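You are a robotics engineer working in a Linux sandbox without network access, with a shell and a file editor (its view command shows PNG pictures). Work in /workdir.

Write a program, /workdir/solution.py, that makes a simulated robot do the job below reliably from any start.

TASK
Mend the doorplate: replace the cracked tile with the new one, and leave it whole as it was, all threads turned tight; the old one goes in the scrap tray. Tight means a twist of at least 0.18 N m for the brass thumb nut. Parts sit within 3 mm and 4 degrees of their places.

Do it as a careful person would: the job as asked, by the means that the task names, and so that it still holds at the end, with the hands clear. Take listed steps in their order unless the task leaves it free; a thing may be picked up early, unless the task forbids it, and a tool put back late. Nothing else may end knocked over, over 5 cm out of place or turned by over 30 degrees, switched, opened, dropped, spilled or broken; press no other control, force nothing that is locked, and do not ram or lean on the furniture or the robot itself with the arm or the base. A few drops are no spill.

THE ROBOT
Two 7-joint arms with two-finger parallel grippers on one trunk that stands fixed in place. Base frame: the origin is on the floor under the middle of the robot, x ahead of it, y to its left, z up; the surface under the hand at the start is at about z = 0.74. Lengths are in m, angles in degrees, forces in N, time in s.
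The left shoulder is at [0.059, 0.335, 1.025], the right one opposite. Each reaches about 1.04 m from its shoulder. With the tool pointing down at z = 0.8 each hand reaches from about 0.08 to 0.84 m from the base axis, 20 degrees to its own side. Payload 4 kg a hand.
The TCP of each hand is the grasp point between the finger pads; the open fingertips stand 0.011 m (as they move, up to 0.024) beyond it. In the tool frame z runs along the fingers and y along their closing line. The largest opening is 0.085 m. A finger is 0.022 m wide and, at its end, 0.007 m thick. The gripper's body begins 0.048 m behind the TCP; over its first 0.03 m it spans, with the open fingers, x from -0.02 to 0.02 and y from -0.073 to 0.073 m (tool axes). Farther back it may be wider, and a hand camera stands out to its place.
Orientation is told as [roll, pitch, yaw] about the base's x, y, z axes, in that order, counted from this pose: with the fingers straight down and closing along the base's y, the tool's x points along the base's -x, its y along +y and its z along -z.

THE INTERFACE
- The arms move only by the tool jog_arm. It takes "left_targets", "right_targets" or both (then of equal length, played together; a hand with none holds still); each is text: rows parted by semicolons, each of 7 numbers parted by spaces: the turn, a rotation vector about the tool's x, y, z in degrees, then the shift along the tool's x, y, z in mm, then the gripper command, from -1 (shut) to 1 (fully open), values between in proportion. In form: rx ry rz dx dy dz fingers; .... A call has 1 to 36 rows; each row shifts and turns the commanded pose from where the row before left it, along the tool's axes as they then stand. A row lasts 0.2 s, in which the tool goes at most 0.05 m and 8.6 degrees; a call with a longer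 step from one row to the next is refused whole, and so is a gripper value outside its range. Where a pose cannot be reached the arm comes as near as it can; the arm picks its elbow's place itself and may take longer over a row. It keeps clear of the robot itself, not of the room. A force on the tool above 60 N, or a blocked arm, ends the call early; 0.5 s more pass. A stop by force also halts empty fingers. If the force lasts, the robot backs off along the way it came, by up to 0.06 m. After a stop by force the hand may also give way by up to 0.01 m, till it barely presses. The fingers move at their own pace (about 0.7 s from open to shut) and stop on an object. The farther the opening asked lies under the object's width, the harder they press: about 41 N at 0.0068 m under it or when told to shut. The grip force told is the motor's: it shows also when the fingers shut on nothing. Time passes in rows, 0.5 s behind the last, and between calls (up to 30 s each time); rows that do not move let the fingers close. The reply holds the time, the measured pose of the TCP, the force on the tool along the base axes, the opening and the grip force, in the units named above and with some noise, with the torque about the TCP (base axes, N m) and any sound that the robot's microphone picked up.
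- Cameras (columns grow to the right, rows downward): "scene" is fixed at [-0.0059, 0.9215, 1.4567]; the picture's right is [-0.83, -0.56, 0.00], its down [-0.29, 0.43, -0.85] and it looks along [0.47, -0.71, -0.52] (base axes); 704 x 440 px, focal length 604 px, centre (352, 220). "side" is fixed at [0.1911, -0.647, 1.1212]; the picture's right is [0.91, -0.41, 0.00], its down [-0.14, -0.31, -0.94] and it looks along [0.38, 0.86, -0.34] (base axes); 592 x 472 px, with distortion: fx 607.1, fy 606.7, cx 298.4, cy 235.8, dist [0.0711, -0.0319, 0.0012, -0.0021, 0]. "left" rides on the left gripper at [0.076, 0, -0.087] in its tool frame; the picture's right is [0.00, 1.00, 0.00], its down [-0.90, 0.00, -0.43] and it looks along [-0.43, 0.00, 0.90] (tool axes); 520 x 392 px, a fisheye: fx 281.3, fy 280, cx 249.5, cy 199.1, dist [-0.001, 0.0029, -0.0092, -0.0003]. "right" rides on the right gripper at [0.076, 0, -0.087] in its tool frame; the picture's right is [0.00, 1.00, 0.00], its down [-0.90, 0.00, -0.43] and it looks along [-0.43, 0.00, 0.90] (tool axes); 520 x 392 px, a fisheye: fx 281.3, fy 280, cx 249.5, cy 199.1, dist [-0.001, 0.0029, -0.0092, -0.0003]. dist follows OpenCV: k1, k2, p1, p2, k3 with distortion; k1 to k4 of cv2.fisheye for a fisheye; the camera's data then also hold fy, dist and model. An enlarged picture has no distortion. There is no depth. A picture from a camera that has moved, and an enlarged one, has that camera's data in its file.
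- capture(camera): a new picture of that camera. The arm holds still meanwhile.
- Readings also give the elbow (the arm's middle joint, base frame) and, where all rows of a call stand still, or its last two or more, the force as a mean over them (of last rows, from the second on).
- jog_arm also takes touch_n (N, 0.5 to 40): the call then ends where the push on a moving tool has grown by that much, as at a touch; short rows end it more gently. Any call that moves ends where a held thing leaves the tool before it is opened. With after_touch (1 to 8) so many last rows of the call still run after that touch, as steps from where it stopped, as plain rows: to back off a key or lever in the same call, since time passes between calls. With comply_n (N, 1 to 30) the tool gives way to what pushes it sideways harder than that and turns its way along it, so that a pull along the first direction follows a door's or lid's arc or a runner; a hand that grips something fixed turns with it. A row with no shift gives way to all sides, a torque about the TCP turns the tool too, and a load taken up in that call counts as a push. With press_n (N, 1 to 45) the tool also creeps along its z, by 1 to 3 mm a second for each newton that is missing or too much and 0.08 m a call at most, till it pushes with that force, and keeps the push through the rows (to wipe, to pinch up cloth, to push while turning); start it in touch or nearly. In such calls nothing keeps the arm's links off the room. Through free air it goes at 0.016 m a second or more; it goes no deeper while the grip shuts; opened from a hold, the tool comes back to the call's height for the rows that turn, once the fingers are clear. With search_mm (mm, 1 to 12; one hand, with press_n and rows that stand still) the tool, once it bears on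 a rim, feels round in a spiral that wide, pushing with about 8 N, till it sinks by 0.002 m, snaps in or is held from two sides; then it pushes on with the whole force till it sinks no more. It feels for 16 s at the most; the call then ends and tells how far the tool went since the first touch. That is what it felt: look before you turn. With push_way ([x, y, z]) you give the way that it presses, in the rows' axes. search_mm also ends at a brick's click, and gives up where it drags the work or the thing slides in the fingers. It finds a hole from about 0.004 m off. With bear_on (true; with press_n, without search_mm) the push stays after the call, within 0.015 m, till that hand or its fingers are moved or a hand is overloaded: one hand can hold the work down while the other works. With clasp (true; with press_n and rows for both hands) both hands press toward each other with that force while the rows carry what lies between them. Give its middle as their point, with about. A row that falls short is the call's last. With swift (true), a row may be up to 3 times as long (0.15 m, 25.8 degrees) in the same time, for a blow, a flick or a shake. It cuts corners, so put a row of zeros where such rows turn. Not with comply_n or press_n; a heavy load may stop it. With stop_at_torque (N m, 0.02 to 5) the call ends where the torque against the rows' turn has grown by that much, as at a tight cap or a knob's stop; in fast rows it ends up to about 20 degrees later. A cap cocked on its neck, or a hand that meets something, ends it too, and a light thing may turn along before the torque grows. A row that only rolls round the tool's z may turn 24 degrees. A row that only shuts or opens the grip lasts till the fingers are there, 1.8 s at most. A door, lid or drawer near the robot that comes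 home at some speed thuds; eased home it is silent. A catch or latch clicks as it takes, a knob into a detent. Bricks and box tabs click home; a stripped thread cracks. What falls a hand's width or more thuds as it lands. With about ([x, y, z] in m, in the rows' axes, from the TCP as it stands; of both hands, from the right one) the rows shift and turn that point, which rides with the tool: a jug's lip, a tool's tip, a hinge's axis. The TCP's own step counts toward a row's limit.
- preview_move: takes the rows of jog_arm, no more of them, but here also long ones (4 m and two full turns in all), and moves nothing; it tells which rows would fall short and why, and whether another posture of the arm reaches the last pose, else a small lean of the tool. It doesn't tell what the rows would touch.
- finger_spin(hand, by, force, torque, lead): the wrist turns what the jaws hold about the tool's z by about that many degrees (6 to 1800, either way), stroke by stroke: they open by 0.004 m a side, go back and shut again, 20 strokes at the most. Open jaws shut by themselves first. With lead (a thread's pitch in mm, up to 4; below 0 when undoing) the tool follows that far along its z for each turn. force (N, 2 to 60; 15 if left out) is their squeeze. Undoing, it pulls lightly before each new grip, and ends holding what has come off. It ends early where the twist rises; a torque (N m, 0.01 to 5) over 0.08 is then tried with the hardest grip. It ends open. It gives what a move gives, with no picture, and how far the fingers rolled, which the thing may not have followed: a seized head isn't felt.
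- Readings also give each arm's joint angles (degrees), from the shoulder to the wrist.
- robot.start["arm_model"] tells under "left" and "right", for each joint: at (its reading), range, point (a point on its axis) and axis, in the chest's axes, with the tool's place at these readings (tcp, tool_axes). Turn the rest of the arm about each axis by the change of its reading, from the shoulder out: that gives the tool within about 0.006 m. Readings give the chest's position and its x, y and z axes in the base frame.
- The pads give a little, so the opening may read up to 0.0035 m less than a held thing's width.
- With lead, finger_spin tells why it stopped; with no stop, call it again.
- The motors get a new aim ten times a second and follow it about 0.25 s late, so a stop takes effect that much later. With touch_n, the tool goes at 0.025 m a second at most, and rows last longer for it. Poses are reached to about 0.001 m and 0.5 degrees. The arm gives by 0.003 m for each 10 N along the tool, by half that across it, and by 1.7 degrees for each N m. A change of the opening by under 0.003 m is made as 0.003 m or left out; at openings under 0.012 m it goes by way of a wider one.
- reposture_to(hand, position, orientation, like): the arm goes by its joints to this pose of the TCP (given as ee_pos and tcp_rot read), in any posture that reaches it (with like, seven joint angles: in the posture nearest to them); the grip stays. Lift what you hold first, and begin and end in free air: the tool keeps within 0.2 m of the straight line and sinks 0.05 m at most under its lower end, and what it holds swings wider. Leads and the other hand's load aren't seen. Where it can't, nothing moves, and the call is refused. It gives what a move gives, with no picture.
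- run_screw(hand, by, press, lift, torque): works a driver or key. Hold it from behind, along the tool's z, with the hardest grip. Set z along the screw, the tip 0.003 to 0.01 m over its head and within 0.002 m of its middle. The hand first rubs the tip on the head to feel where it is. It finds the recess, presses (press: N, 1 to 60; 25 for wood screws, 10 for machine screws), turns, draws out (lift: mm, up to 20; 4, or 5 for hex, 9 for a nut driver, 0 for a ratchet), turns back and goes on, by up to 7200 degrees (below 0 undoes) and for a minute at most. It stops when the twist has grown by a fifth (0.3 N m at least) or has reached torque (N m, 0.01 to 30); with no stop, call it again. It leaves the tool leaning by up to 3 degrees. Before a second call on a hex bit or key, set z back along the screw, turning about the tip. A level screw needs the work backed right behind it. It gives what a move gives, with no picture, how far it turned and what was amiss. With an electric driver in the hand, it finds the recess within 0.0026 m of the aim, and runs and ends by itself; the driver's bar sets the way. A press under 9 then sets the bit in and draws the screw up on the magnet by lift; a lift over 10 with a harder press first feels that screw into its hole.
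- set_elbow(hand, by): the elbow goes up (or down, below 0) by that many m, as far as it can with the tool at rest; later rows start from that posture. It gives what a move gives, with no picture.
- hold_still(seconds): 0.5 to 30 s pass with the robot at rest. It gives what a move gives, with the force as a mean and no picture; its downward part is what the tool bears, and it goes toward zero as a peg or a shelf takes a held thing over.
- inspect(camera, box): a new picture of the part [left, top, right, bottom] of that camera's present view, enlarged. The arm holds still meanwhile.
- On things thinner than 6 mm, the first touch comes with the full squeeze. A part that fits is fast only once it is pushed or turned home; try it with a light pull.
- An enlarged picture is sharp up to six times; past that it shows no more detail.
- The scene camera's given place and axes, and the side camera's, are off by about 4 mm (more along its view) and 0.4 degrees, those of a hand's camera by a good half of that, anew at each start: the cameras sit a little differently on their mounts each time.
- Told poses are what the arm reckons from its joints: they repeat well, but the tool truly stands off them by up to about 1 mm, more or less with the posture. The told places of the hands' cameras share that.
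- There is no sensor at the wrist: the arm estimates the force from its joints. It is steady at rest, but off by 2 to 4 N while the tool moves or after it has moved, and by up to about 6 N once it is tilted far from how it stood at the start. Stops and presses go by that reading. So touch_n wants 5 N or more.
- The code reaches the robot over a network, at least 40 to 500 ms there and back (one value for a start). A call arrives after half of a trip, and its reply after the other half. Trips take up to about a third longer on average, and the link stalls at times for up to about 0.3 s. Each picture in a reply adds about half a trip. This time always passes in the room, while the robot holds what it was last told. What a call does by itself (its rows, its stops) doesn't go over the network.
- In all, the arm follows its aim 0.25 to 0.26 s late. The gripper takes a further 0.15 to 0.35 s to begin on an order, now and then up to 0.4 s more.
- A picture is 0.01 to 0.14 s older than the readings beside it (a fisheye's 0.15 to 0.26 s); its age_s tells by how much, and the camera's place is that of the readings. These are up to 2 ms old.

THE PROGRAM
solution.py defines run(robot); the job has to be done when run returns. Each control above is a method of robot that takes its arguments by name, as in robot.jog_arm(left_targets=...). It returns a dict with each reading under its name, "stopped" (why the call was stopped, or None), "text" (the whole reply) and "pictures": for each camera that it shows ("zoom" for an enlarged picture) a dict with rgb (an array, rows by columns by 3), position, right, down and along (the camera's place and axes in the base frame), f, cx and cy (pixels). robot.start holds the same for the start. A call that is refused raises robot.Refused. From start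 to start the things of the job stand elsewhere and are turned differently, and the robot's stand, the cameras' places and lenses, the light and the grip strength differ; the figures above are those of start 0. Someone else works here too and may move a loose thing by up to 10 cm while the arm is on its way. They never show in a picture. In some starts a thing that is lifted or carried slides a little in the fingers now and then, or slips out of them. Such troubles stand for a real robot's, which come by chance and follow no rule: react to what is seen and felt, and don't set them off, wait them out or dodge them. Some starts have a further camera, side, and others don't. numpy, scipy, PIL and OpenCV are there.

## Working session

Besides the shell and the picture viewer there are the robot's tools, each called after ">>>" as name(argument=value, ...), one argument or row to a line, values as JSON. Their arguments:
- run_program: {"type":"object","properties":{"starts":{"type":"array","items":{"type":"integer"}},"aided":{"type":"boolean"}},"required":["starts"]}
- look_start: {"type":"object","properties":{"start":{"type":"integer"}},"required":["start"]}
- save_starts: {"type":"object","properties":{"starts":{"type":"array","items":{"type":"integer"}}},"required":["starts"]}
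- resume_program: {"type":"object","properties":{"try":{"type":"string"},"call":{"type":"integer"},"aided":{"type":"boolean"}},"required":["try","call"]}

Start 0 reads:
time_s: 0.0
left_ee_pos: [0.4974, 0.2188, 0.9851]
left_tcp_rot: [0.0, 0.0, 0.0]
left_ft_force: [0.0, 0.0, 0.0]
left_ft_torque: [0.0, 0.0, 0.0]
left_grip_width: 0.0852
left_gripper_force: 0.0
left_joint angles: [-10.7, 27.1, -37.6, 88.9, 17.3, 69.8, 150.2]
left_elbow: [0.2441, 0.372, 1.401]
right_ee_pos: [0.5024, -0.2071, 1.0413]
right_tcp_rot: [0.1, -0.1, 0.0]
right_ft_force: [0.0, 0.0, 0.0]
right_ft_torque: [0.0, 0.0, 0.0]
right_grip_width: 0.0852
right_gripper_force: 0.0
right_joint angles: [-16.0, 29.3, -51.7, 79.9, 22.8, 81.5, 144.6]
right_elbow: [0.2519, -0.3931, 1.3941]
chest position: [0.0001, 0.0001, 1.0248]
chest axes: [[1.0, 0.0004, 0.0], [-0.0004, 1.0, 0.0], [0.0, 0.0, 1.0]]
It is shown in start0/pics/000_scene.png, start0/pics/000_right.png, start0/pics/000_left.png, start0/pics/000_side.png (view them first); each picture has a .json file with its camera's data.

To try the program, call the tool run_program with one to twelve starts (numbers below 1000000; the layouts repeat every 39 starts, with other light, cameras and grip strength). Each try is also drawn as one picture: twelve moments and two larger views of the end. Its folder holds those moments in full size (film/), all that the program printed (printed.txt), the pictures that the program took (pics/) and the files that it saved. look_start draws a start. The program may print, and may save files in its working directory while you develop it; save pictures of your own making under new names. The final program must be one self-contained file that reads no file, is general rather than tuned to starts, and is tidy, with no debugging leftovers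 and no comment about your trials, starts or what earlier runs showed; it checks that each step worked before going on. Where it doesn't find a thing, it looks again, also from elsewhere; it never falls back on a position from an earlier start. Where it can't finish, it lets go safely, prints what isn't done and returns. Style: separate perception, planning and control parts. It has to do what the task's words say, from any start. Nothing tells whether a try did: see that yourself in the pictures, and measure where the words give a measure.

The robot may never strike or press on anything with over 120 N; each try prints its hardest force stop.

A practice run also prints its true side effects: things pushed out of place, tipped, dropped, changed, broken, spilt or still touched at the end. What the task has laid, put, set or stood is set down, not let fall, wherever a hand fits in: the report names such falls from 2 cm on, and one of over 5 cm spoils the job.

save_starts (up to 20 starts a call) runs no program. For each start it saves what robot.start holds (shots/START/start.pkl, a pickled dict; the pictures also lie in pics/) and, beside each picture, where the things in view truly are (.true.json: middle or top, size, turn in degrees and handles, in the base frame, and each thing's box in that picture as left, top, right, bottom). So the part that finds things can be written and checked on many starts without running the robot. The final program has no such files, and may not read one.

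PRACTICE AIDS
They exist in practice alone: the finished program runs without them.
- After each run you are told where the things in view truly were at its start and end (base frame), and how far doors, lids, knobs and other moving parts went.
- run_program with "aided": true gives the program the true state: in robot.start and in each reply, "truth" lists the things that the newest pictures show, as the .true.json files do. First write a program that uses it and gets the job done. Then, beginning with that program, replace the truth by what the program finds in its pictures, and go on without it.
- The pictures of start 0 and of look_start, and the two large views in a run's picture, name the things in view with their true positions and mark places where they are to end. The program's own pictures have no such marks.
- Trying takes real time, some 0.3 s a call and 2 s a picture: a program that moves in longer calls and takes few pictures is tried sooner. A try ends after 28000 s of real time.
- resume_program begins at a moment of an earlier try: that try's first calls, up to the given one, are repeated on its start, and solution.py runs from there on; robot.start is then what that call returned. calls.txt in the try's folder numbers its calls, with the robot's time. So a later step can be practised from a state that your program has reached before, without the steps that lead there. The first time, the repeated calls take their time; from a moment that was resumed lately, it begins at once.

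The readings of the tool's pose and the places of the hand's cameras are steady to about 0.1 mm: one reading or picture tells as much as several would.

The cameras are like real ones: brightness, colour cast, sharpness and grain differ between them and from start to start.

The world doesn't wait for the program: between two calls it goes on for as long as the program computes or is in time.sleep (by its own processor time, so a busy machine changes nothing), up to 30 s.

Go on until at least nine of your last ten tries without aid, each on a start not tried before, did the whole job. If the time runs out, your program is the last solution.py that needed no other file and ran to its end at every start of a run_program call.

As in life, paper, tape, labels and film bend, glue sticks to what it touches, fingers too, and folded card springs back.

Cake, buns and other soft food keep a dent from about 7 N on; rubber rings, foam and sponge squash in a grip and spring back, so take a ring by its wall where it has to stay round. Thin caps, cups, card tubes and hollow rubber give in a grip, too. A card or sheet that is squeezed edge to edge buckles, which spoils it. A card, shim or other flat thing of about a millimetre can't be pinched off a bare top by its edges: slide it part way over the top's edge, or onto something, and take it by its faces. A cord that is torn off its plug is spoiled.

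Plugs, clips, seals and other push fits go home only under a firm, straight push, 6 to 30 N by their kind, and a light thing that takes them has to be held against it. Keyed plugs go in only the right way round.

```bash
cd /workdir; ls -laR . | head -60; nproc; free -g; python3 -c "import cv2, scipy, numpy; print(cv2.__version__, scipy.__version__, numpy.__version__)"
```

```text
.:
total 16
drwxr-xr-x  4 agent agent 4096 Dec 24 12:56 .
drwxr-xr-x 22 root  root  4096 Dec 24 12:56 ..
drwxr-xr-x  2 agent agent 4096 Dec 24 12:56 pics
drwxr-xr-x  3 agent agent 4096 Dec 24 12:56 start0

./pics:
total 8
drwxr-xr-x 2 agent agent 4096 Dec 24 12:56 .
drwxr-xr-x 4 agent agent 4096 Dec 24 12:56 ..

./start0:
total 12
drwxr-xr-x 3 agent agent 4096 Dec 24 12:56 .
drwxr-xr-x 4 agent agent 4096 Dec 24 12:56 ..
drwxr-xr-x 2 agent agent 4096 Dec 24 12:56 pics

./start0/pics:
total 1432
drwxr-xr-x 2 agent agent   4096 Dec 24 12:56 .
drwxr-xr-x 3 agent agent   4096 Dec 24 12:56 ..
-rw-r--r-- 1 agent agent    269 Jan  1  1970 000_left.json
-rw-r--r-- 1 agent agent 244722 Jan  1  1970 000_left.png
-rw-r--r-- 1 agent agent    272 Jan  1  1970 000_right.json
-rw-r--r-- 1 agent agent 250122 Jan  1  1970 000_right.png
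-rw-r--r-- 1 agent agent    200 Jan  1  1970 000_scene.json
-rw-r--r-- 1 agent agent 497460 Jan  1  1970 000_scene.png
-rw-r--r-- 1 agent agent    276 Jan  1  1970 000_side.json
-rw-r--r-- 1 agent agent 441637 Jan  1  1970 000_side.png
2
               total        used        free      shared  buff/cache   available
Mem:               3           0           3           0           0           3
Swap:              0           0           0
4.12.0 1.16.1 2.3.5
```

View /workdir/start0/pics/000_scene.png

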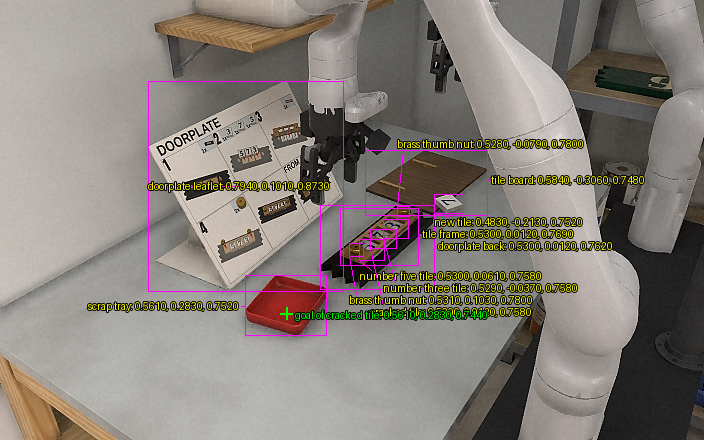

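View /workdir/start0/pics/000_right.png

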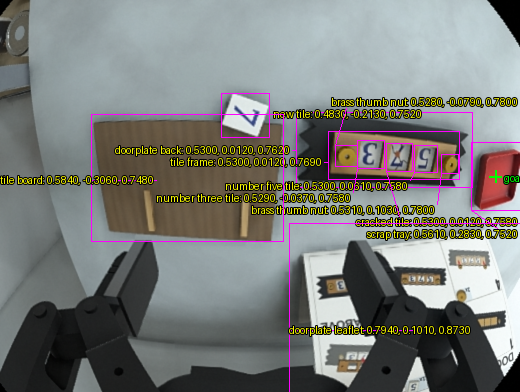

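View /workdir/start0/pics/000_left.png

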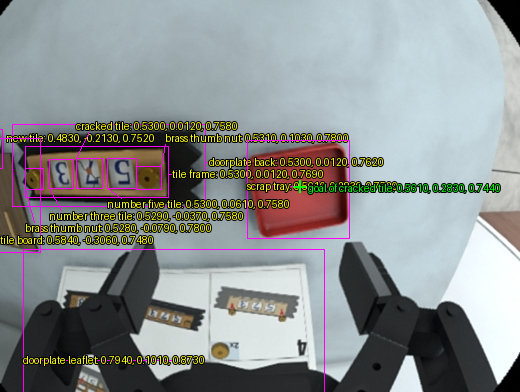

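View /workdir/start0/pics/000_side.png

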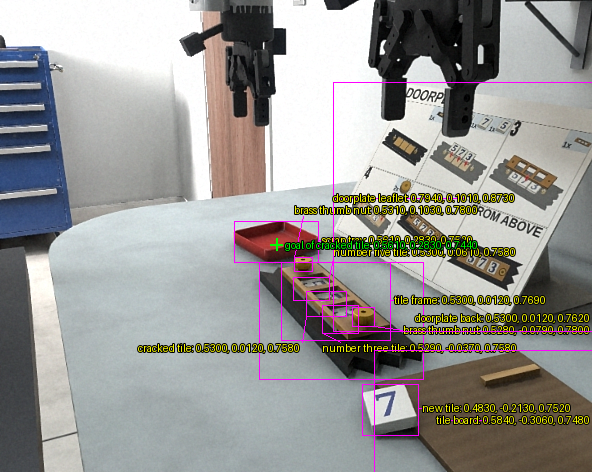

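>>> save_starts(
  starts=[0,1,2,3,4,5,6,7,8,9,10,11,12,13,14,15,16,17,18,19],
)

```text
shots/0: start.pkl, pics/000_scene.true.json, pics/000_right.true.json, pics/000_left.true.json, pics/000_side.true.json
shots/1: start.pkl, pics/000_scene.true.json, pics/000_right.true.json, pics/000_left.true.json, pics/000_side.true.json
shots/2: start.pkl, pics/000_scene.true.json, pics/000_right.true.json, pics/000_left.true.json, pics/000_side.true.json
shots/3: start.pkl, pics/000_scene.true.json, pics/000_right.true.json, pics/000_left.true.json, pics/000_side.true.json
shots/4: start.pkl, pics/000_scene.true.json, pics/000_right.true.json, pics/000_left.true.json, pics/000_side.true.json
shots/5: start.pkl, pics/000_scene.true.json, pics/000_right.true.json, pics/000_left.true.json, pics/000_side.true.json
shots/6: start.pkl, pics/000_scene.true.json, pics/000_right.true.json, pics/000_left.true.json, pics/000_side.true.json
shots/7: start.pkl, pics/000_scene.true.json, pics/000_right.true.json, pics/000_left.true.json, pics/000_side.true.json
shots/8: start.pkl, pics/000_scene.true.json, pics/000_right.true.json, pics/000_left.true.json, pics/000_side.true.json
shots/9: start.pkl, pics/000_scene.true.json, pics/000_right.true.json, pics/000_left.true.json, pics/000_side.true.json
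shots/10: start.pkl, pics/000_scene.true.json, pics/000_right.true.json, pics/000_left.true.json, pics/000_side.true.json
shots/11: start.pkl, pics/000_scene.true.json, pics/000_right.true.json, pics/000_left.true.json, pics/000_side.true.json
shots/12: start.pkl, pics/000_scene.true.json, pics/000_right.true.json, pics/000_left.true.json, pics/000_side.true.json
shots/13: start.pkl, pics/000_scene.true.json, pics/000_right.true.json, pics/000_left.true.json, pics/000_side.true.json
shots/14: start.pkl, pics/000_scene.true.json, pics/000_right.true.json, pics/000_left.true.json, pics/000_side.true.json
shots/15: start.pkl, pics/000_scene.true.json, pics/000_right.true.json, pics/000_left.true.json, pics/000_side.true.json
shots/16: start.pkl, pics/000_scene.true.json, pics/000_right.true.json, pics/000_left.true.json, pics/000_side.true.json
shots/17: start.pkl, pics/000_scene.true.json, pics/000_right.true.json, pics/000_left.true.json, pics/000_side.true.json
shots/18: start.pkl, pics/000_scene.true.json, pics/000_right.true.json, pics/000_left.true.json, pics/000_side.true.json
shots/19: start.pkl, pics/000_scene.true.json, pics/000_right.true.json, pics/000_left.true.json, pics/000_side.true.json
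```

```bash
cd /workdir; cat start0/pics/*.json; echo; ls -R shots | head -40
```

```text
{"position": [0.4216, 0.2188, 1.0727], "right": [0.0003, 1.0, 0.0002], "down": [0.9023, -0.0003, 0.4313], "along": [0.4313, 0.0, -0.9023], "f": 281.3, "cx": 249.5, "cy": 199.1, "fy": 280.0, "dist": [-0.001, 0.0029, -0.0092, -0.0003], "model": "fisheye", "age_s": 0.179}{"position": [0.4265, -0.2074, 1.128], "right": [0.0001, 1.0, 0.0012], "down": [0.9021, -0.0006, 0.4316], "along": [0.4316, 0.0011, -0.9021], "f": 281.3, "cx": 249.5, "cy": 199.1, "fy": 280.0, "dist": [-0.001, 0.0029, -0.0092, -0.0003], "model": "fisheye", "age_s": 0.257}{"position": [-0.0059, 0.9215, 1.4567], "right": [-0.8318, -0.5551, 0.0], "down": [-0.2882, 0.4319, -0.8547], "along": [0.4744, -0.7109, -0.5192], "f": 604.4, "cx": 352.0, "cy": 220.0, "age_s": 0.032}{"position": [0.1911, -0.647, 1.1212], "right": [0.914, -0.4057, 0.0], "down": [-0.1379, -0.3107, -0.9404], "along": [0.3815, 0.8596, -0.3399], "f": 607.1, "cx": 298.4, "cy": 235.8, "fy": 606.7, "dist": [0.0711, -0.0319, 0.0012, -0.0021, 0], "model": "radial", "age_s": 0.033}
shots:
0
1
10
11
12
13
14
15
16
17
18
19
2
3
4
5
6
7
8
9

shots/0:
pics
start.pkl

shots/0/pics:
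000_left.json
000_left.png
000_left.true.json
000_right.json
000_right.png
000_right.true.json
000_scene.json
000_scene.png
000_scene.true.json
000_side.json
000_side.png
000_side.true.json
```

>>> save_starts(
  starts=[20,21,22,23,24,25,26,27,28,29,30,31,32,33,34,35,36,37,38,39],
)

```text
shots/20: start.pkl, pics/000_scene.true.json, pics/000_right.true.json, pics/000_left.true.json, pics/000_side.true.json
shots/21: start.pkl, pics/000_scene.true.json, pics/000_right.true.json, pics/000_left.true.json, pics/000_side.true.json
shots/22: start.pkl, pics/000_scene.true.json, pics/000_right.true.json, pics/000_left.true.json, pics/000_side.true.json
shots/23: start.pkl, pics/000_scene.true.json, pics/000_right.true.json, pics/000_left.true.json, pics/000_side.true.json
shots/24: start.pkl, pics/000_scene.true.json, pics/000_right.true.json, pics/000_left.true.json, pics/000_side.true.json
shots/25: start.pkl, pics/000_scene.true.json, pics/000_right.true.json, pics/000_left.true.json, pics/000_side.true.json
shots/26: start.pkl, pics/000_scene.true.json, pics/000_right.true.json, pics/000_left.true.json, pics/000_side.true.json
shots/27: start.pkl, pics/000_scene.true.json, pics/000_right.true.json, pics/000_left.true.json, pics/000_side.true.json
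shots/28: start.pkl, pics/000_scene.true.json, pics/000_right.true.json, pics/000_left.true.json, pics/000_side.true.json
shots/29: start.pkl, pics/000_scene.true.json, pics/000_right.true.json, pics/000_left.true.json, pics/000_side.true.json
shots/30: start.pkl, pics/000_scene.true.json, pics/000_right.true.json, pics/000_left.true.json, pics/000_side.true.json
shots/31: start.pkl, pics/000_scene.true.json, pics/000_right.true.json, pics/000_left.true.json, pics/000_side.true.json
shots/32: start.pkl, pics/000_scene.true.json, pics/000_right.true.json, pics/000_left.true.json, pics/000_side.true.json
shots/33: start.pkl, pics/000_scene.true.json, pics/000_right.true.json, pics/000_left.true.json, pics/000_side.true.json
shots/34: start.pkl, pics/000_scene.true.json, pics/000_right.true.json, pics/000_left.true.json, pics/000_side.true.json
shots/35: start.pkl, pics/000_scene.true.json, pics/000_right.true.json, pics/000_left.true.json, pics/000_side.true.json
shots/36: start.pkl, pics/000_scene.true.json, pics/000_right.true.json, pics/000_left.true.json, pics/000_side.true.json
shots/37: start.pkl, pics/000_scene.true.json, pics/000_right.true.json, pics/000_left.true.json, pics/000_side.true.json
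shots/38: start.pkl, pics/000_scene.true.json, pics/000_right.true.json, pics/000_left.true.json, pics/000_side.true.json
shots/39: start.pkl, pics/000_scene.true.json, pics/000_right.true.json, pics/000_left.true.json, pics/000_side.true.json
```

```bash
cd /workdir; python3 -c "
import pickle, json
s=pickle.load(open('shots/0/start.pkl','rb'))
for k,v in s.items():
    if k=='pictures':
        for c,p in v.items(): print(c, {a:(b if a!='rgb' else b.shape) for a,b in p.items()})
    else: print(k, repr(v))
print(open('shots/0/pics/000_scene.true.json').read())
"
```

```text
stopped None
text 'time_s: 0.0\nleft_ee_pos: [0.4974, 0.2188, 0.9851]\nleft_tcp_rot: [0.0, 0.0, 0.0]\nleft_ft_force: [0.0, 0.0, 0.0]\nleft_ft_torque: [0.0, 0.0, 0.0]\nleft_grip_width: 0.0852\nleft_gripper_force: 0.0\nleft_joint angles: [-10.7, 27.1, -37.6, 88.9, 17.3, 69.8, 150.2]\nleft_elbow: [0.2441, 0.372, 1.401]\nright_ee_pos: [0.5024, -0.2071, 1.0413]\nright_tcp_rot: [0.1, -0.1, 0.0]\nright_ft_force: [0.0, 0.0, 0.0]\nright_ft_torque: [0.0, 0.0, 0.0]\nright_grip_width: 0.0852\nright_gripper_force: 0.0\nright_joint angles: [-16.0, 29.3, -51.7, 79.9, 22.8, 81.5, 144.6]\nright_elbow: [0.2519, -0.3931, 1.3941]\nchest position: [0.0001, 0.0001, 1.0248]\nchest axes: [[1.0, 0.0004, 0.0], [-0.0004, 1.0, 0.0], [0.0, 0.0, 1.0]]'
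time_s 0.0
left_ee_pos [0.4974, 0.2188, 0.9851]
left_tcp_rot [0.0, 0.0, 0.0]
left_ft_force [0.0, 0.0, 0.0]
left_ft_torque [0.0, 0.0, 0.0]
left_grip_width 0.0852
left_gripper_force 0.0
left_joint angles [-10.7, 27.1, -37.6, 88.9, 17.3, 69.8, 150.2]
left_elbow [0.2441, 0.372, 1.401]
right_ee_pos [0.5024, -0.2071, 1.0413]
right_tcp_rot [0.1, -0.1, 0.0]
right_ft_force [0.0, 0.0, 0.0]
right_ft_torque [0.0, 0.0, 0.0]
right_grip_width 0.0852
right_gripper_force 0.0
right_joint angles [-16.0, 29.3, -51.7, 79.9, 22.8, 81.5, 144.6]
right_elbow [0.2519, -0.3931, 1.3941]
chest position [0.0001, 0.0001, 1.0248]
chest axes [[1.0, 0.0004, 0.0], [-0.0004, 1.0, 0.0], [0.0, 0.0, 1.0]]
scene {'position': array([-0.0059,  0.9215,  1.4567]), 'right': array([-0.8318, -0.5551,  0.    ]), 'down': array([-0.2882,  0.4319, -0.8547]), 'along': array([ 0.4744, -0.7109, -0.5192]), 'f': 604.4, 'cx': 352.0, 'cy': 220.0, 'age_s': 0.032, 'rgb': (440, 704, 3)}
right {'position': array([ 0.4265, -0.2074,  1.128 ]), 'right': array([1.0e-04, 1.0e+00, 1.2e-03]), 'down': array([ 9.021e-01, -6.000e-04,  4.316e-01]), 'along': array([ 0.4316,  0.0011, -0.9021]), 'f': 281.3, 'cx': 249.5, 'cy': 199.1, 'fy': 280.0, 'dist': array([-0.001 ,  0.0029, -0.0092, -0.0003]), 'model': 'fisheye', 'age_s': 0.257, 'rgb': (392, 520, 3)}
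left {'position': array([0.4216, 0.2188, 1.0727]), 'right': array([3.e-04, 1.e+00, 2.e-04]), 'down': array([ 9.023e-01, -3.000e-04,  4.313e-01]), 'along': array([ 0.4313,  0.    , -0.9023]), 'f': 281.3, 'cx': 249.5, 'cy': 199.1, 'fy': 280.0, 'dist': array([-0.001 ,  0.0029, -0.0092, -0.0003]), 'model': 'fisheye', 'age_s': 0.179, 'rgb': (392, 520, 3)}
side {'position': array([ 0.1911, -0.647 ,  1.1212]), 'right': array([ 0.914 , -0.4057,  0.    ]), 'down': array([-0.1379, -0.3107, -0.9404]), 'along': array([ 0.3815,  0.8596, -0.3399]), 'f': 607.1, 'cx': 298.4, 'cy': 235.8, 'fy': 606.7, 'dist': array([ 0.0711, -0.0319,  0.0012, -0.0021,  0.    ]), 'model': 'radial', 'age_s': 0.033, 'rgb': (472, 592, 3)}
arm_model {'left': {'at': [-10.66, 27.14, -37.61, 88.89, 17.26, 69.84, 150.16], 'range': [[-175.0, 175.0], [-126.0, 126.0], [-175.0, 175.0], [2.0, 145.0], [-175.0, 175.0], [-117.0, 117.0], [-175.0, 175.0]], 'point': [[0.06, 0.33, -0.1284], [0.059, 0.3353, 0.0], [0.1521, 0.3593, 0.1872], [0.244, 0.3714, 0.3762], [0.4112, 0.2684, 0.3063], [0.4974, 0.2187, 0.2698], [0.4974, 0.2185, 0.1024]], 'axis': [[0.0, 0.0, -1.0], [-0.1849, 0.9828, 0.0], [0.4483, 0.0844, 0.8899], [0.3871, 0.879, -0.2784], [0.8142, -0.4676, -0.3441], [0.498, 0.8672, 0.0001], [0.0005, -0.0001, -1.0]], 'slides': [False, False, False, False, False, False, False], 'tcp': [0.4975, 0.2185, -0.0397], 'tool_axes': [[-1.0, 0.0005, -0.0005], [0.0005, 1.0, -0.0001], [0.0005, -0.0001, -1.0]]}, 'right': {'at': [-16.01, 29.31, -51.71, 79.91, 22.83, 81.54, 144.64], 'range': [[-175.0, 175.0], [-126.0, 126.0], [-175.0, 175.0], [2.0, 145.0], [-175.0, 175.0], [-117.0, 117.0], [-175.0, 175.0]], 'point': [[0.06, -0.33, -0.1284], [0.0585, -0.3352, 0.0], [0.1557, -0.3697, 0.1835], [0.2516, -0.3931, 0.3694], [0.4167, -0.2688, 0.3414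], [0.5021, -0.208, 0.326], [0.5021, -0.2077, 0.1585]], 'axis': [[0.0, 0.0, 1.0], [0.2758, 0.9612, 0.0], [-0.4705, 0.135, -0.872], [-0.487, 0.7844, 0.3842], [-0.8069, -0.5724, 0.1457], [-0.5785, 0.8157, 0.0003], [-0.001, -0.0011, 1.0]], 'slides': [False, False, False, False, False, False, False], 'tcp': [0.5023, -0.2075, 0.0165], 'tool_axes': [[-1.0, 0.0002, -0.001], [0.0002, 1.0, 0.0011], [0.001, 0.0011, -1.0]]}}
{"time_s": 0.0, "things": [{"name": "doorplate back", "centre": [0.53, 0.012, 0.762], "size": [0.3, 0.096, 0.044], "yaw": -91.0, "tilt": 0, "foot_top_z": [0.74, 0.784], "box": [320, 205, 434, 289]}, {"name": "new tile", "centre": [0.483, -0.213, 0.752], "size": [0.044, 0.05, 0.013], "yaw": -20.0, "tilt": 13, "foot_top_z": [0.74, 0.765], "box": [434, 194, 463, 213]}, {"name": "number five tile", "centre": [0.53, 0.061, 0.758], "size": [0.044, 0.05, 0.013], "yaw": -91.0, "tilt": 0, "foot_top_z": [0.752, 0.765], "box": [359, 239, 384, 260]}, {"name": "number three tile", "centre": [0.529, -0.037, 0.758], "size": [0.044, 0.05, 0.013], "yaw": -91.0, "tilt": 0, "foot_top_z": [0.752, 0.765], "box": [383, 219, 408, 238]}, {"name": "tile frame", "centre": [0.53, 0.012, 0.769], "size": [0.214, 0.058, 0.008], "yaw": -91.0, "tilt": 0, "foot_top_z": [0.765, 0.773], "box": [340, 208, 418, 265]}, {"name": "brass thumb nut", "centre": [0.531, 0.103, 0.78], "size": [0.026, 0.026, 0.015], "yaw": -91.0, "tilt": 0, "foot_top_z": [0.773, 0.788], "box": [349, 243, 363, 256]}, {"name": "brass thumb nut", "centre": [0.528, -0.079, 0.78], "size": [0.026, 0.026, 0.015], "yaw": -91.0, "tilt": 0, "foot_top_z": [0.773, 0.788], "box": [397, 206, 409, 216]}, {"name": "cracked tile", "centre": [0.53, 0.012, 0.758], "size": [0.044, 0.05, 0.013], "yaw": -91.0, "tilt": 0, "foot_top_z": [0.752, 0.765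], "box": [370, 229, 396, 248]}, {"name": "scrap tray", "top": [0.561, 0.283, 0.744], "size": [0.114, 0.104], "yaw": -79.0}, {"name": "scrap tray", "centre": [0.561, 0.283, 0.752], "size": [0.12, 0.11, 0.024], "yaw": -79.0, "tilt": 0, "foot_top_z": [0.74, 0.764], "box": [245, 275, 326, 335]}, {"name": "tile board", "centre": [0.584, -0.306, 0.748], "size": [0.28, 0.19, 0.016], "yaw": -93.0, "tilt": 0, "foot_top_z": [0.74, 0.756], "box": [365, 150, 487, 215]}, {"name": "doorplate leaflet", "centre": [0.794, 0.101, 0.873], "size": [0.42, 0.193, 0.265], "yaw": -86.0, "tilt": 0, "foot_top_z": [0.74, 1.005], "box": [148, 81, 343, 291]}]}
```

```bash
cd /workdir; cat > tools_list.py <<'E'
import json,glob,pickle
for s in range(40):
    th={}
    for f in glob.glob(f'shots/{s}/pics/*.true.json'):
        for t in json.load(open(f))['things']:
            if 'centre' in t: th[(t['name'],tuple(t['centre']))]=t
    st=pickle.load(open(f'shots/{s}/start.pkl','rb'))
    print('---',s,st['left_ee_pos'],st['right_ee_pos'],st['chest position'],list(st['pictures']) if 'pictures' in st else [k for k in st if k in('side','scene')])
    for k,t in sorted(th.items()):
        print('   ',t['name'],t['centre'],t['size'],t['yaw'],t['tilt'],t['foot_top_z'])
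E
python3 tools_list.py > list.txt; head -150 list.txt
```

```text
--- 0 [0.4974, 0.2188, 0.9851] [0.5024, -0.2071, 1.0413] [0.0001, 0.0001, 1.0248] ['scene', 'right', 'left', 'side']
    brass thumb nut [0.528, -0.079, 0.78] [0.026, 0.026, 0.015] -91.0 0 [0.773, 0.788]
    brass thumb nut [0.531, 0.103, 0.78] [0.026, 0.026, 0.015] -91.0 0 [0.773, 0.788]
    cracked tile [0.53, 0.012, 0.758] [0.044, 0.05, 0.013] -91.0 0 [0.752, 0.765]
    doorplate back [0.53, 0.012, 0.762] [0.3, 0.096, 0.044] -91.0 0 [0.74, 0.784]
    doorplate leaflet [0.794, 0.101, 0.873] [0.42, 0.193, 0.265] -86.0 0 [0.74, 1.005]
    new tile [0.483, -0.213, 0.752] [0.044, 0.05, 0.013] -20.0 13 [0.74, 0.765]
    number five tile [0.53, 0.061, 0.758] [0.044, 0.05, 0.013] -91.0 0 [0.752, 0.765]
    number three tile [0.529, -0.037, 0.758] [0.044, 0.05, 0.013] -91.0 0 [0.752, 0.765]
    scrap tray [0.561, 0.283, 0.752] [0.12, 0.11, 0.024] -79.0 0 [0.74, 0.764]
    tile board [0.584, -0.306, 0.748] [0.28, 0.19, 0.016] -93.0 0 [0.74, 0.756]
    tile frame [0.53, 0.012, 0.769] [0.214, 0.058, 0.008] -91.0 0 [0.765, 0.773]
--- 1 [0.4458, 0.1126, 1.0524] [0.4786, -0.2581, 1.0195] [-0.0, -0.0, 1.0247] ['scene', 'right', 'left', 'side']
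    brass thumb nut [0.63, -0.07, 0.78] [0.026, 0.026, 0.015] -27.0 0 [0.773, 0.788]
    brass thumb nut [0.792, -0.153, 0.78] [0.026, 0.026, 0.015] -27.0 0 [0.773, 0.788]
    cracked tile [0.711, -0.111, 0.758] [0.044, 0.05, 0.013] -27.0 0 [0.752, 0.765]
    doorplate back [0.711, -0.111, 0.762] [0.3, 0.096, 0.044] -27.0 0 [0.74, 0.784]
    new tile [0.934, -0.142, 0.754] [0.044, 0.05, 0.013] 155.0 0 [0.748, 0.761]
    number five tile [0.668, -0.089, 0.758] [0.044, 0.05, 0.013] -27.0 0 [0.752, 0.765]
    number three tile [0.755, -0.134, 0.758] [0.044, 0.05, 0.013] -27.0 0 [0.752, 0.765]
    scrap tray [0.601, 0.183, 0.752] [0.12, 0.11, 0.024] -45.0 0 [0.74, 0.764]
    tile frame [0.711, -0.111, 0.769] [0.214, 0.058, 0.008] -27.0 0 [0.765, 0.773]
--- 2 [0.4366, 0.1436, 1.054] [0.427, -0.1703, 1.0835] [0.0001, -0.0001, 1.0249] ['scene', 'right', 'left', 'side']
    brass thumb nut [0.41, 0.01, 0.78] [0.026, 0.026, 0.015] -70.0 0 [0.773, 0.788]
    brass thumb nut [0.472, -0.161, 0.78] [0.026, 0.026, 0.015] -70.0 0 [0.773, 0.788]
    cracked tile [0.441, -0.076, 0.758] [0.044, 0.05, 0.013] -70.0 0 [0.752, 0.765]
    doorplate back [0.441, -0.076, 0.762] [0.3, 0.096, 0.044] -70.0 0 [0.74, 0.784]
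    doorplate leaflet [0.761, -0.003, 0.873] [0.42, 0.193, 0.265] -98.0 0 [0.74, 1.005]
    new tile [0.5, -0.349, 0.754] [0.044, 0.05, 0.013] -153.0 0 [0.748, 0.761]
    number five tile [0.424, -0.03, 0.758] [0.044, 0.05, 0.013] -70.0 0 [0.752, 0.765]
    number three tile [0.458, -0.122, 0.758] [0.044, 0.05, 0.013] -70.0 0 [0.752, 0.765]
    scrap tray [0.534, 0.208, 0.752] [0.12, 0.11, 0.024] -80.0 0 [0.74, 0.764]
    tile board [0.573, -0.397, 0.748] [0.28, 0.19, 0.016] -90.0 0 [0.74, 0.756]
    tile frame [0.441, -0.076, 0.769] [0.214, 0.058, 0.008] -70.0 0 [0.765, 0.773]
--- 3 [0.5265, 0.1344, 0.9902] [0.4937, -0.2269, 0.9877] [0.0001, -0.0, 1.0248] ['scene', 'right', 'left', 'side']
    brass thumb nut [0.378, -0.165, 0.78] [0.026, 0.026, 0.015] -93.0 0 [0.773, 0.788]
    brass thumb nut [0.387, 0.017, 0.78] [0.026, 0.026, 0.015] -93.0 0 [0.773, 0.788]
    cracked tile [0.382, -0.074, 0.758] [0.044, 0.05, 0.013] -93.0 0 [0.752, 0.765]
    doorplate back [0.382, -0.074, 0.762] [0.3, 0.096, 0.044] -93.0 0 [0.74, 0.784]
    doorplate leaflet [0.785, -0.032, 0.873] [0.42, 0.193, 0.265] -84.0 0 [0.74, 1.005]
    new tile [0.519, -0.264, 0.753] [0.044, 0.05, 0.013] -25.0 14 [0.74, 0.767]
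    number five tile [0.385, -0.025, 0.758] [0.044, 0.05, 0.013] -93.0 0 [0.752, 0.765]
    number three tile [0.38, -0.123, 0.758] [0.044, 0.05, 0.013] -93.0 0 [0.752, 0.765]
    scrap tray [0.535, 0.197, 0.752] [0.12, 0.11, 0.024] -74.0 0 [0.74, 0.764]
    tile board [0.499, -0.408, 0.748] [0.28, 0.19, 0.016] -97.0 0 [0.74, 0.756]
    tile frame [0.382, -0.074, 0.769] [0.214, 0.058, 0.008] -93.0 0 [0.765, 0.773]
--- 4 [0.4475, 0.1058, 1.0552] [0.416, -0.1958, 1.0729] [0.0001, 0.0, 1.0249] ['scene', 'right', 'left', 'side']
    brass thumb nut [0.566, -0.211, 0.78] [0.026, 0.026, 0.015] -95.0 0 [0.773, 0.788]
    brass thumb nut [0.582, -0.03, 0.78] [0.026, 0.026, 0.015] -95.0 0 [0.773, 0.788]
    cracked tile [0.574, -0.12, 0.758] [0.044, 0.05, 0.013] -95.0 0 [0.752, 0.765]
    doorplate back [0.574, -0.12, 0.762] [0.3, 0.096, 0.044] -95.0 0 [0.74, 0.784]
    new tile [0.559, -0.381, 0.754] [0.044, 0.05, 0.013] -39.0 0 [0.748, 0.761]
    number five tile [0.579, -0.071, 0.758] [0.044, 0.05, 0.013] -95.0 0 [0.752, 0.765]
    number three tile [0.57, -0.169, 0.758] [0.044, 0.05, 0.013] -95.0 0 [0.752, 0.765]
    scrap tray [0.598, 0.166, 0.752] [0.12, 0.11, 0.024] -96.0 0 [0.74, 0.764]
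    tile frame [0.574, -0.12, 0.769] [0.214, 0.058, 0.008] -95.0 0 [0.765, 0.773]
--- 5 [0.4331, 0.1549, 1.0734] [0.5036, -0.3735, 0.9895] [-0.0001, -0.0, 1.0249] ['scene', 'right', 'left', 'side']
    brass thumb nut [0.511, -0.2, 0.78] [0.026, 0.026, 0.015] -114.0 0 [0.773, 0.788]
    brass thumb nut [0.584, -0.034, 0.78] [0.026, 0.026, 0.015] -114.0 0 [0.773, 0.788]
    cracked tile [0.548, -0.117, 0.758] [0.044, 0.05, 0.013] -114.0 0 [0.752, 0.765]
    doorplate back [0.548, -0.117, 0.762] [0.3, 0.096, 0.044] -114.0 0 [0.74, 0.784]
    doorplate leaflet [0.776, -0.076, 0.873] [0.42, 0.193, 0.265] -88.0 0 [0.74, 1.005]
    new tile [0.538, -0.378, 0.752] [0.044, 0.05, 0.013] -77.0 12 [0.74, 0.765]
    number five tile [0.567, -0.072, 0.758] [0.044, 0.05, 0.013] -114.0 0 [0.752, 0.765]
    number three tile [0.528, -0.162, 0.758] [0.044, 0.05, 0.013] -114.0 0 [0.752, 0.765]
    scrap tray [0.595, 0.159, 0.752] [0.12, 0.11, 0.024] -86.0 0 [0.74, 0.764]
    tile board [0.631, -0.463, 0.748] [0.28, 0.19, 0.016] -99.0 0 [0.74, 0.756]
    tile frame [0.548, -0.117, 0.769] [0.214, 0.058, 0.008] -114.0 0 [0.765, 0.773]
--- 6 [0.5147, 0.1748, 0.9821] [0.4229, -0.1804, 1.074] [-0.0001, 0.0001, 1.0249] ['scene', 'right', 'left', 'side']
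    brass thumb nut [0.405, -0.108, 0.78] [0.026, 0.026, 0.015] -120.0 0 [0.773, 0.788]
    brass thumb nut [0.496, 0.05, 0.78] [0.026, 0.026, 0.015] -120.0 0 [0.773, 0.788]
    cracked tile [0.451, -0.029, 0.758] [0.044, 0.05, 0.013] -120.0 0 [0.752, 0.765]
    doorplate back [0.451, -0.029, 0.762] [0.3, 0.096, 0.044] -120.0 0 [0.74, 0.784]
    doorplate leaflet [0.759, 0.051, 0.873] [0.42, 0.193, 0.265] -96.0 0 [0.74, 1.005]
    new tile [0.551, -0.299, 0.754] [0.044, 0.05, 0.013] 174.0 0 [0.748, 0.761]
    number five tile [0.475, 0.013, 0.758] [0.044, 0.05, 0.013] -120.0 0 [0.752, 0.765]
    number three tile [0.426, -0.072, 0.758] [0.044, 0.05, 0.013] -120.0 0 [0.752, 0.765]
    scrap tray [0.564, 0.251, 0.752] [0.12, 0.11, 0.024] -97.0 0 [0.74, 0.764]
    tile board [0.548, -0.352, 0.748] [0.28, 0.19, 0.016] -87.0 0 [0.74, 0.756]
    tile frame [0.451, -0.029, 0.769] [0.214, 0.058, 0.008] -120.0 0 [0.765, 0.773]
--- 7 [0.498, 0.2179, 1.0524] [0.4842, -0.2488, 1.0114] [-0.0001, -0.0001, 1.0248] ['scene', 'right', 'left', 'side']
    brass thumb nut [0.559, -0.157, 0.78] [0.026, 0.026, 0.015] -99.0 0 [0.773, 0.788]
    brass thumb nut [0.588, 0.023, 0.78] [0.026, 0.026, 0.015] -99.0 0 [0.773, 0.788]
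    cracked tile [0.573, -0.067, 0.758] [0.044, 0.05, 0.013] -99.0 0 [0.752, 0.765]
    doorplate back [0.573, -0.067, 0.762] [0.3, 0.096, 0.044] -99.0 0 [0.74, 0.784]
    new tile [0.651, -0.385, 0.754] [0.044, 0.05, 0.013] -115.0 0 [0.748, 0.761]
    number five tile [0.581, -0.019, 0.758] [0.044, 0.05, 0.013] -99.0 0 [0.752, 0.765]
    number three tile [0.566, -0.115, 0.758] [0.044, 0.05, 0.013] -99.0 0 [0.752, 0.765]
    scrap tray [0.584, 0.219, 0.752] [0.12, 0.11, 0.024] -96.0 0 [0.74, 0.764]
    tile board [0.622, -0.437, 0.748] [0.28, 0.19, 0.016] -102.0 0 [0.74, 0.756]
    tile frame [0.573, -0.067, 0.769] [0.214, 0.058, 0.008] -99.0 0 [0.765, 0.773]
--- 8 [0.5373, 0.3277, 1.0401] [0.5251, -0.1405, 0.9823] [0.0, 0.0, 1.0248] ['scene', 'right', 'left', 'side']
    brass thumb nut [0.565, -0.093, 0.78] [0.026, 0.026, 0.015] -92.0 0 [0.773, 0.788]
    brass thumb nut [0.571, 0.089, 0.78] [0.026, 0.026, 0.015] -92.0 0 [0.773, 0.788]
    cracked tile [0.568, -0.002, 0.758] [0.044, 0.05, 0.013] -92.0 0 [0.752, 0.765]
    doorplate back [0.568, -0.002, 0.762] [0.3, 0.096, 0.044] -92.0 0 [0.74, 0.784]
    doorplate leaflet [0.879, 0.04, 0.873] [0.42, 0.193, 0.265] -93.0 0 [0.74, 1.005]
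    new tile [0.651, -0.203, 0.754] [0.044, 0.05, 0.013] 51.0 14 [0.74, 0.768]
    number five tile [0.569, 0.047, 0.758] [0.044, 0.05, 0.013] -92.0 0 [0.752, 0.765]
    number three tile [0.566, -0.051, 0.758] [0.044, 0.05, 0.013] -92.0 0 [0.752, 0.765]
    scrap tray [0.635, 0.268, 0.752] [0.12, 0.11, 0.024] -84.0 0 [0.74, 0.764]
    tile board [0.673, -0.347, 0.748] [0.28, 0.19, 0.016] -90.0 0 [0.74, 0.756]
    tile frame [0.568, -0.002, 0.769] [0.214, 0.058, 0.008] -92.0 0 [0.765, 0.773]
--- 9 [0.4696, 0.2739, 1.074] [0.5174, -0.1655, 0.9891] [-0.0, -0.0001, 1.0247] ['scene', 'right', 'left', 'side']
    brass thumb nut [0.379, 0.073, 0.78] [0.026, 0.026, 0.015] -87.0 0 [0.773, 0.788]
    brass thumb nut [0.389, -0.108, 0.78] [0.026, 0.026, 0.015] -87.0 0 [0.773, 0.788]
    cracked tile [0.384, -0.018, 0.758] [0.044, 0.05, 0.013] -87.0 0 [0.752, 0.765]
    doorplate back [0.384, -0.018, 0.762] [0.3, 0.096, 0.044] -87.0 0 [0.74, 0.784]
    doorplate leaflet [0.795, 0.043, 0.873] [0.42, 0.193, 0.265] -83.0 0 [0.74, 1.005]
    new tile [0.569, -0.301, 0.754] [0.044, 0.05, 0.013] -50.0 0 [0.748, 0.761]
    number five tile [0.381, 0.031, 0.758] [0.044, 0.05, 0.013] -87.0 0 [0.752, 0.765]
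    number three tile [0.386, -0.066, 0.758] [0.044, 0.05, 0.013] -87.0 0 [0.752, 0.765]
    scrap tray [0.536, 0.265, 0.752] [0.12, 0.11, 0.024] -113.0 0 [0.74, 0.764]
    tile board [0.573, -0.347, 0.748] [0.28, 0.19, 0.016] -90.0 0 [0.74, 0.756]
    tile frame [0.384, -0.018, 0.769] [0.214, 0.058, 0.008] -87.0 0 [0.765, 0.773]
--- 10 [0.3751, 0.0267, 1.038] [0.4898, -0.3916, 0.9998] [0.0001, -0.0, 1.025] ['scene', 'right', 'left', 'side']
    brass thumb nut [0.423, -0.251, 0.78] [0.026, 0.026, 0.015] -100.0 0 [0.773, 0.788]
    brass thumb nut [0.454, -0.071, 0.78] [0.026, 0.026, 0.015] -100.0 0 [0.773, 0.788]
    cracked tile [0.438, -0.161, 0.758] [0.044, 0.05, 0.013] -100.0 0 [0.752, 0.765]
    doorplate back [0.438, -0.161, 0.762] [0.3, 0.096, 0.044] -100.0 0 [0.74, 0.784]
    new tile [0.616, -0.39, 0.754] [0.044, 0.05, 0.013] -168.0 0 [0.748, 0.761]
    number five tile [0.447, -0.113, 0.758] [0.044, 0.05, 0.013] -100.0 0 [0.752, 0.765]
    number three tile [0.43, -0.209, 0.758] [0.044, 0.05, 0.013] -100.0 0 [0.752, 0.765]
    scrap tray [0.617, 0.143, 0.752] [0.12, 0.11, 0.024] -96.0 0 [0.74, 0.764]
    tile board [0.623, -0.45, 0.748] [0.28, 0.19, 0.016] -90.0 0 [0.74, 0.756]
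    tile frame [0.438, -0.161, 0.769] [0.214, 0.058, 0.008] -100.0 0 [0.765, 0.773]
--- 11 [0.4482, 0.104, 1.0751] [0.4774, -0.2602, 0.994] [0.0001, 0.0001, 1.0248] ['scene', 'right', 'left', 'side']
    brass thumb nut [0.4, -0.166, 0.78] [0.026, 0.026, 0.015] -101.0 0 [0.773, 0.788]
    brass thumb nut [0.436, 0.012, 0.78] [0.026, 0.026, 0.015] -101.0 0 [0.773, 0.788]
    cracked tile [0.418, -0.077, 0.758] [0.044, 0.05, 0.013] -101.0 0 [0.752, 0.765]
    doorplate back [0.418, -0.077, 0.762] [0.3, 0.096, 0.044] -101.0 0 [0.74, 0.784]
    doorplate leaflet [0.769, -0.012, 0.873] [0.42, 0.193, 0.265] -96.0 0 [0.74, 1.005]
    new tile [0.591, -0.362, 0.754] [0.044, 0.05, 0.013] 96.0 0 [0.748, 0.761]
    number five tile [0.428, -0.029, 0.758] [0.044, 0.05, 0.013] -101.0 0 [0.752, 0.765]
    number three tile [0.409, -0.125, 0.758] [0.044, 0.05, 0.013] -101.0 0 [0.752, 0.765]
    scrap tray [0.561, 0.177, 0.752] [0.12, 0.11, 0.024] -103.0 0 [0.74, 0.764]
    tile board [0.573, -0.397, 0.748] [0.28, 0.19, 0.016] -90.0 0 [0.74, 0.756]
    tile frame [0.418, -0.077, 0.769] [0.214, 0.058, 0.008] -101.0 0 [0.765, 0.773]
--- 12 [0.4795, 0.2549, 1.0196] [0.5136, -0.1765, 0.9849] [0.0001, 0.0001, 1.0247] ['scene', 'right', 'left', 'side']
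    brass thumb nut [0.52, 0.131, 0.78] [0.026, 0.026, 0.015] -76.0 0 [0.773, 0.788]
    brass thumb nut [0.565, -0.045, 0.78] [0.026, 0.026, 0.015] -76.0 0 [0.773, 0.788]
    cracked tile [0.542, 0.043, 0.758] [0.044, 0.05, 0.013] -76.0 0 [0.752, 0.765]
    doorplate back [0.542, 0.043, 0.762] [0.3, 0.096, 0.044] -76.0 0 [0.74, 0.784]
    doorplate leaflet [0.804, 0.081, 0.873] [0.42, 0.193, 0.265] -88.0 0 [0.74, 1.005]
    new tile [0.597, -0.252, 0.754] [0.044, 0.05, 0.013] -140.0 0 [0.748, 0.761]
    number five tile [0.53, 0.09, 0.758] [0.044, 0.05, 0.013] -76.0 0 [0.752, 0.765]
    number three tile [0.554, -0.005, 0.758] [0.044, 0.05, 0.013] -76.0 0 [0.752, 0.765]
    scrap tray [0.606, 0.32, 0.752] [0.12, 0.11, 0.024] -74.0 0 [0.74, 0.764]
    tile board [0.623, -0.297, 0.748] [0.28, 0.19, 0.016] -90.0 0 [0.74, 0.756]
    tile frame [0.542, 0.043, 0.769] [0.214, 0.058, 0.008] -76.0 0 [0.765, 0.773]
```

```bash
cd /workdir; cat > tools_list2.py <<'E'
import json,glob,pickle,numpy as np
for s in range(40):
    th={}
    for f in glob.glob(f'shots/{s}/pics/*.true.json'):
        for t in json.load(open(f))['things']:
            if 'centre' in t: th[t['name']]=t
    st=pickle.load(open(f'shots/{s}/start.pkl','rb'))
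    def f(n):
        t=th.get(n)
        return '-' if t is None else f"{t['centre'][0]:.2f},{t['centre'][1]:.2f} {t['yaw']:.0f}"+(f" T{t['tilt']}" if t['tilt'] else '')
    ct=th['cracked tile']['centre']; b=th['doorplate back']['centre']
    print(s,'side' in st['pictures'],'| back',f('doorplate back'),'| new',f('new tile'),th['new tile']['foot_top_z'] if 'new tile' in th else '','| board',f('tile board'),'| tray',f('scrap tray'),'| leaf',f('doorplate leaflet'),'| d %.3f'%np.hypot(ct[0]-b[0],ct[1]-b[1]), [n for n in th if n not in('cracked tile','doorplate back','new tile','tile board','scrap tray','doorplate leaflet','brass thumb nut','tile frame','number five tile','number three tile')])
E
python3 tools_list2.py
python3 - <<'E'
import cv2,numpy as np
for k in range(0,40,12):
    ims=[cv2.resize(cv2.imread(f'/workdir/shots/{s}/pics/000_scene.png'),(528,330)) if s<40 else np.zeros((330,528,3),np.uint8) for s in range(k,k+12)]
    for i,im in enumerate(ims): cv2.putText(im,str(k+i),(5,25),0,1,(0,0,255),2)
    cv2.imwrite(f'/workdir/pics/scenes{k}.png',np.vstack([np.hstack(ims[i:i+3]) for i in range(0,12,3)]))
E
```

```text
0 True | back 0.53,0.01 -91 | new 0.48,-0.21 -20 T13 [0.74, 0.765] | board 0.58,-0.31 -93 | tray 0.56,0.28 -79 | leaf 0.79,0.10 -86 | d 0.000 []
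1 True | back 0.71,-0.11 -27 | new 0.93,-0.14 155 [0.748, 0.761] | board - | tray 0.60,0.18 -45 | leaf - | d 0.000 []
2 True | back 0.44,-0.08 -70 | new 0.50,-0.35 -153 [0.748, 0.761] | board 0.57,-0.40 -90 | tray 0.53,0.21 -80 | leaf 0.76,-0.00 -98 | d 0.000 []
3 True | back 0.38,-0.07 -93 | new 0.52,-0.26 -25 T14 [0.74, 0.767] | board 0.50,-0.41 -97 | tray 0.54,0.20 -74 | leaf 0.79,-0.03 -84 | d 0.000 []
4 True | back 0.57,-0.12 -95 | new 0.56,-0.38 -39 [0.748, 0.761] | board - | tray 0.60,0.17 -96 | leaf - | d 0.000 []
5 True | back 0.55,-0.12 -114 | new 0.54,-0.38 -77 T12 [0.74, 0.765] | board 0.63,-0.46 -99 | tray 0.59,0.16 -86 | leaf 0.78,-0.08 -88 | d 0.000 []
6 True | back 0.45,-0.03 -120 | new 0.55,-0.30 174 [0.748, 0.761] | board 0.55,-0.35 -87 | tray 0.56,0.25 -97 | leaf 0.76,0.05 -96 | d 0.000 []
7 True | back 0.57,-0.07 -99 | new 0.65,-0.39 -115 [0.748, 0.761] | board 0.62,-0.44 -102 | tray 0.58,0.22 -96 | leaf - | d 0.000 []
8 True | back 0.57,-0.00 -92 | new 0.65,-0.20 51 T14 [0.74, 0.768] | board 0.67,-0.35 -90 | tray 0.64,0.27 -84 | leaf 0.88,0.04 -93 | d 0.000 []
9 True | back 0.38,-0.02 -87 | new 0.57,-0.30 -50 [0.748, 0.761] | board 0.57,-0.35 -90 | tray 0.54,0.27 -113 | leaf 0.80,0.04 -83 | d 0.000 []
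10 True | back 0.44,-0.16 -100 | new 0.62,-0.39 -168 [0.748, 0.761] | board 0.62,-0.45 -90 | tray 0.62,0.14 -96 | leaf - | d 0.000 []
11 True | back 0.42,-0.08 -101 | new 0.59,-0.36 96 [0.748, 0.761] | board 0.57,-0.40 -90 | tray 0.56,0.18 -103 | leaf 0.77,-0.01 -96 | d 0.000 []
12 True | back 0.54,0.04 -76 | new 0.60,-0.25 -140 [0.748, 0.761] | board 0.62,-0.30 -90 | tray 0.61,0.32 -74 | leaf 0.80,0.08 -88 | d 0.000 []
13 True | back 0.52,-0.08 -113 | new 0.49,-0.31 -3 [0.748, 0.761] | board 0.53,-0.44 -103 | tray 0.56,0.19 -71 | leaf 0.75,-0.01 -89 | d 0.000 []
14 True | back 0.53,-0.07 -106 | new 0.58,-0.32 -54 [0.748, 0.761] | board 0.62,-0.40 -90 | tray 0.60,0.19 -89 | leaf 0.81,-0.02 -83 | d 0.000 []
15 True | back 0.56,-0.12 -104 | new 0.55,-0.36 176 [0.748, 0.761] | board 0.60,-0.47 -102 | tray 0.58,0.17 -88 | leaf 0.82,-0.04 -91 | d 0.000 []
16 True | back 0.58,-0.01 -79 | new 0.58,-0.29 -147 [0.748, 0.761] | board 0.62,-0.37 -90 | tray 0.61,0.23 -93 | leaf 0.80,0.05 -86 | d 0.000 []
17 True | back 0.54,0.04 -134 | new 0.62,-0.21 76 [0.748, 0.761] | board 0.67,-0.30 -90 | tray 0.67,0.31 -81 | leaf 0.86,0.08 -86 | d 0.000 []
18 True | back 0.58,-0.13 -96 | new 0.56,-0.36 -139 T10 [0.74, 0.764] | board 0.67,-0.45 -90 | tray 0.65,0.13 -104 | leaf 0.89,-0.05 -80 | d 0.000 []
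19 True | back 0.67,-0.11 -70 | new 0.69,-0.40 -65 [0.748, 0.761] | board 0.72,-0.45 -90 | tray 0.70,0.16 -121 | leaf - | d 0.000 []
20 True | back 0.59,-0.12 -108 | new 0.58,-0.40 89 [0.748, 0.761] | board 0.66,-0.45 -89 | tray 0.67,0.14 -94 | leaf 0.88,-0.04 -84 | d 0.000 []
21 True | back 0.40,-0.08 -81 | new 0.48,-0.35 33 T15 [0.74, 0.769] | board 0.56,-0.41 -100 | tray 0.54,0.18 -84 | leaf 0.75,-0.00 -93 | d 0.000 []
22 True | back 0.55,-0.02 -89 | new 0.47,-0.30 89 T13 [0.74, 0.763] | board 0.58,-0.37 -90 | tray 0.55,0.26 -106 | leaf 0.77,0.04 -99 | d 0.000 []
23 True | back 0.46,-0.15 -129 | new 0.49,-0.45 131 T14 [0.74, 0.768] | board 0.58,-0.51 -96 | tray 0.55,0.09 -81 | leaf 0.78,-0.12 -100 | d 0.000 []
24 True | back 0.72,-0.08 -50 | new 0.90,-0.20 121 [0.748, 0.761] | board - | tray 0.59,0.18 -17 | leaf - | d 0.000 []
25 True | back 0.65,-0.11 -45 | new 0.96,-0.23 143 [0.748, 0.761] | board - | tray 0.60,0.16 -49 | leaf - | d 0.000 []
26 True | back 0.59,-0.01 -97 | new 0.63,-0.29 -172 [0.748, 0.761] | board 0.63,-0.35 -89 | tray 0.59,0.28 -75 | leaf 0.85,0.05 -98 | d 0.000 []
27 True | back 0.65,-0.11 -57 | new 0.94,-0.21 -118 [0.748, 0.761] | board - | tray 0.59,0.19 -26 | leaf - | d 0.000 []
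28 True | back 0.56,-0.09 -89 | new 0.48,-0.34 -119 T13 [0.74, 0.766] | board 0.58,-0.41 -100 | tray 0.56,0.19 -81 | leaf 0.76,-0.02 -85 | d 0.000 []
29 True | back 0.48,-0.01 -101 | new 0.50,-0.29 -1 [0.748, 0.761] | board 0.58,-0.35 -87 | tray 0.55,0.26 -91 | leaf 0.74,0.04 -83 | d 0.000 []
30 True | back 0.69,-0.15 -45 | new 0.92,-0.16 103 T15 [0.74, 0.769] | board - | tray 0.59,0.20 -47 | leaf 0.89,0.14 -45 | d 0.000 []
31 True | back 0.48,-0.17 -84 | new 0.48,-0.40 -101 T15 [0.74, 0.766] | board 0.56,-0.53 -102 | tray 0.57,0.08 -108 | leaf 0.76,-0.14 -91 | d 0.000 []
32 True | back 0.53,-0.09 -132 | new 0.60,-0.37 148 [0.748, 0.761] | board 0.62,-0.45 -90 | tray 0.59,0.16 -83 | leaf - | d 0.000 []
33 True | back 0.53,-0.01 -95 | new 0.56,-0.26 40 [0.748, 0.761] | board 0.56,-0.38 -93 | tray 0.58,0.25 -106 | leaf 0.80,-0.02 -92 | d 0.000 []
34 True | back 0.54,-0.11 -108 | new 0.53,-0.34 158 T18 [0.74, 0.769] | board 0.61,-0.46 -97 | tray 0.59,0.17 -82 | leaf 0.80,-0.07 -84 | d 0.000 []
35 True | back 0.50,-0.06 -115 | new 0.47,-0.31 -56 [0.748, 0.761] | board 0.56,-0.41 -91 | tray 0.55,0.19 -97 | leaf 0.79,0.01 -88 | d 0.000 []
36 True | back 0.48,-0.08 -85 | new 0.51,-0.31 42 [0.748, 0.761] | board 0.57,-0.40 -93 | tray 0.53,0.18 -91 | leaf 0.74,-0.01 -89 | d 0.000 []
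37 True | back 0.47,0.05 -129 | new 0.53,-0.20 -66 [0.748, 0.761] | board 0.58,-0.32 -83 | tray 0.56,0.31 -80 | leaf 0.78,0.09 -101 | d 0.000 []
38 True | back 0.53,-0.04 -53 | new 0.57,-0.29 177 T19 [0.74, 0.767] | board 0.67,-0.35 -90 | tray 0.66,0.26 -101 | leaf 0.89,0.06 -82 | d 0.000 []
39 True | back 0.53,0.01 -91 | new 0.48,-0.21 -20 T13 [0.74, 0.765] | board 0.58,-0.31 -93 | tray 0.56,0.28 -79 | leaf 0.79,0.10 -86 | d 0.000 []
```

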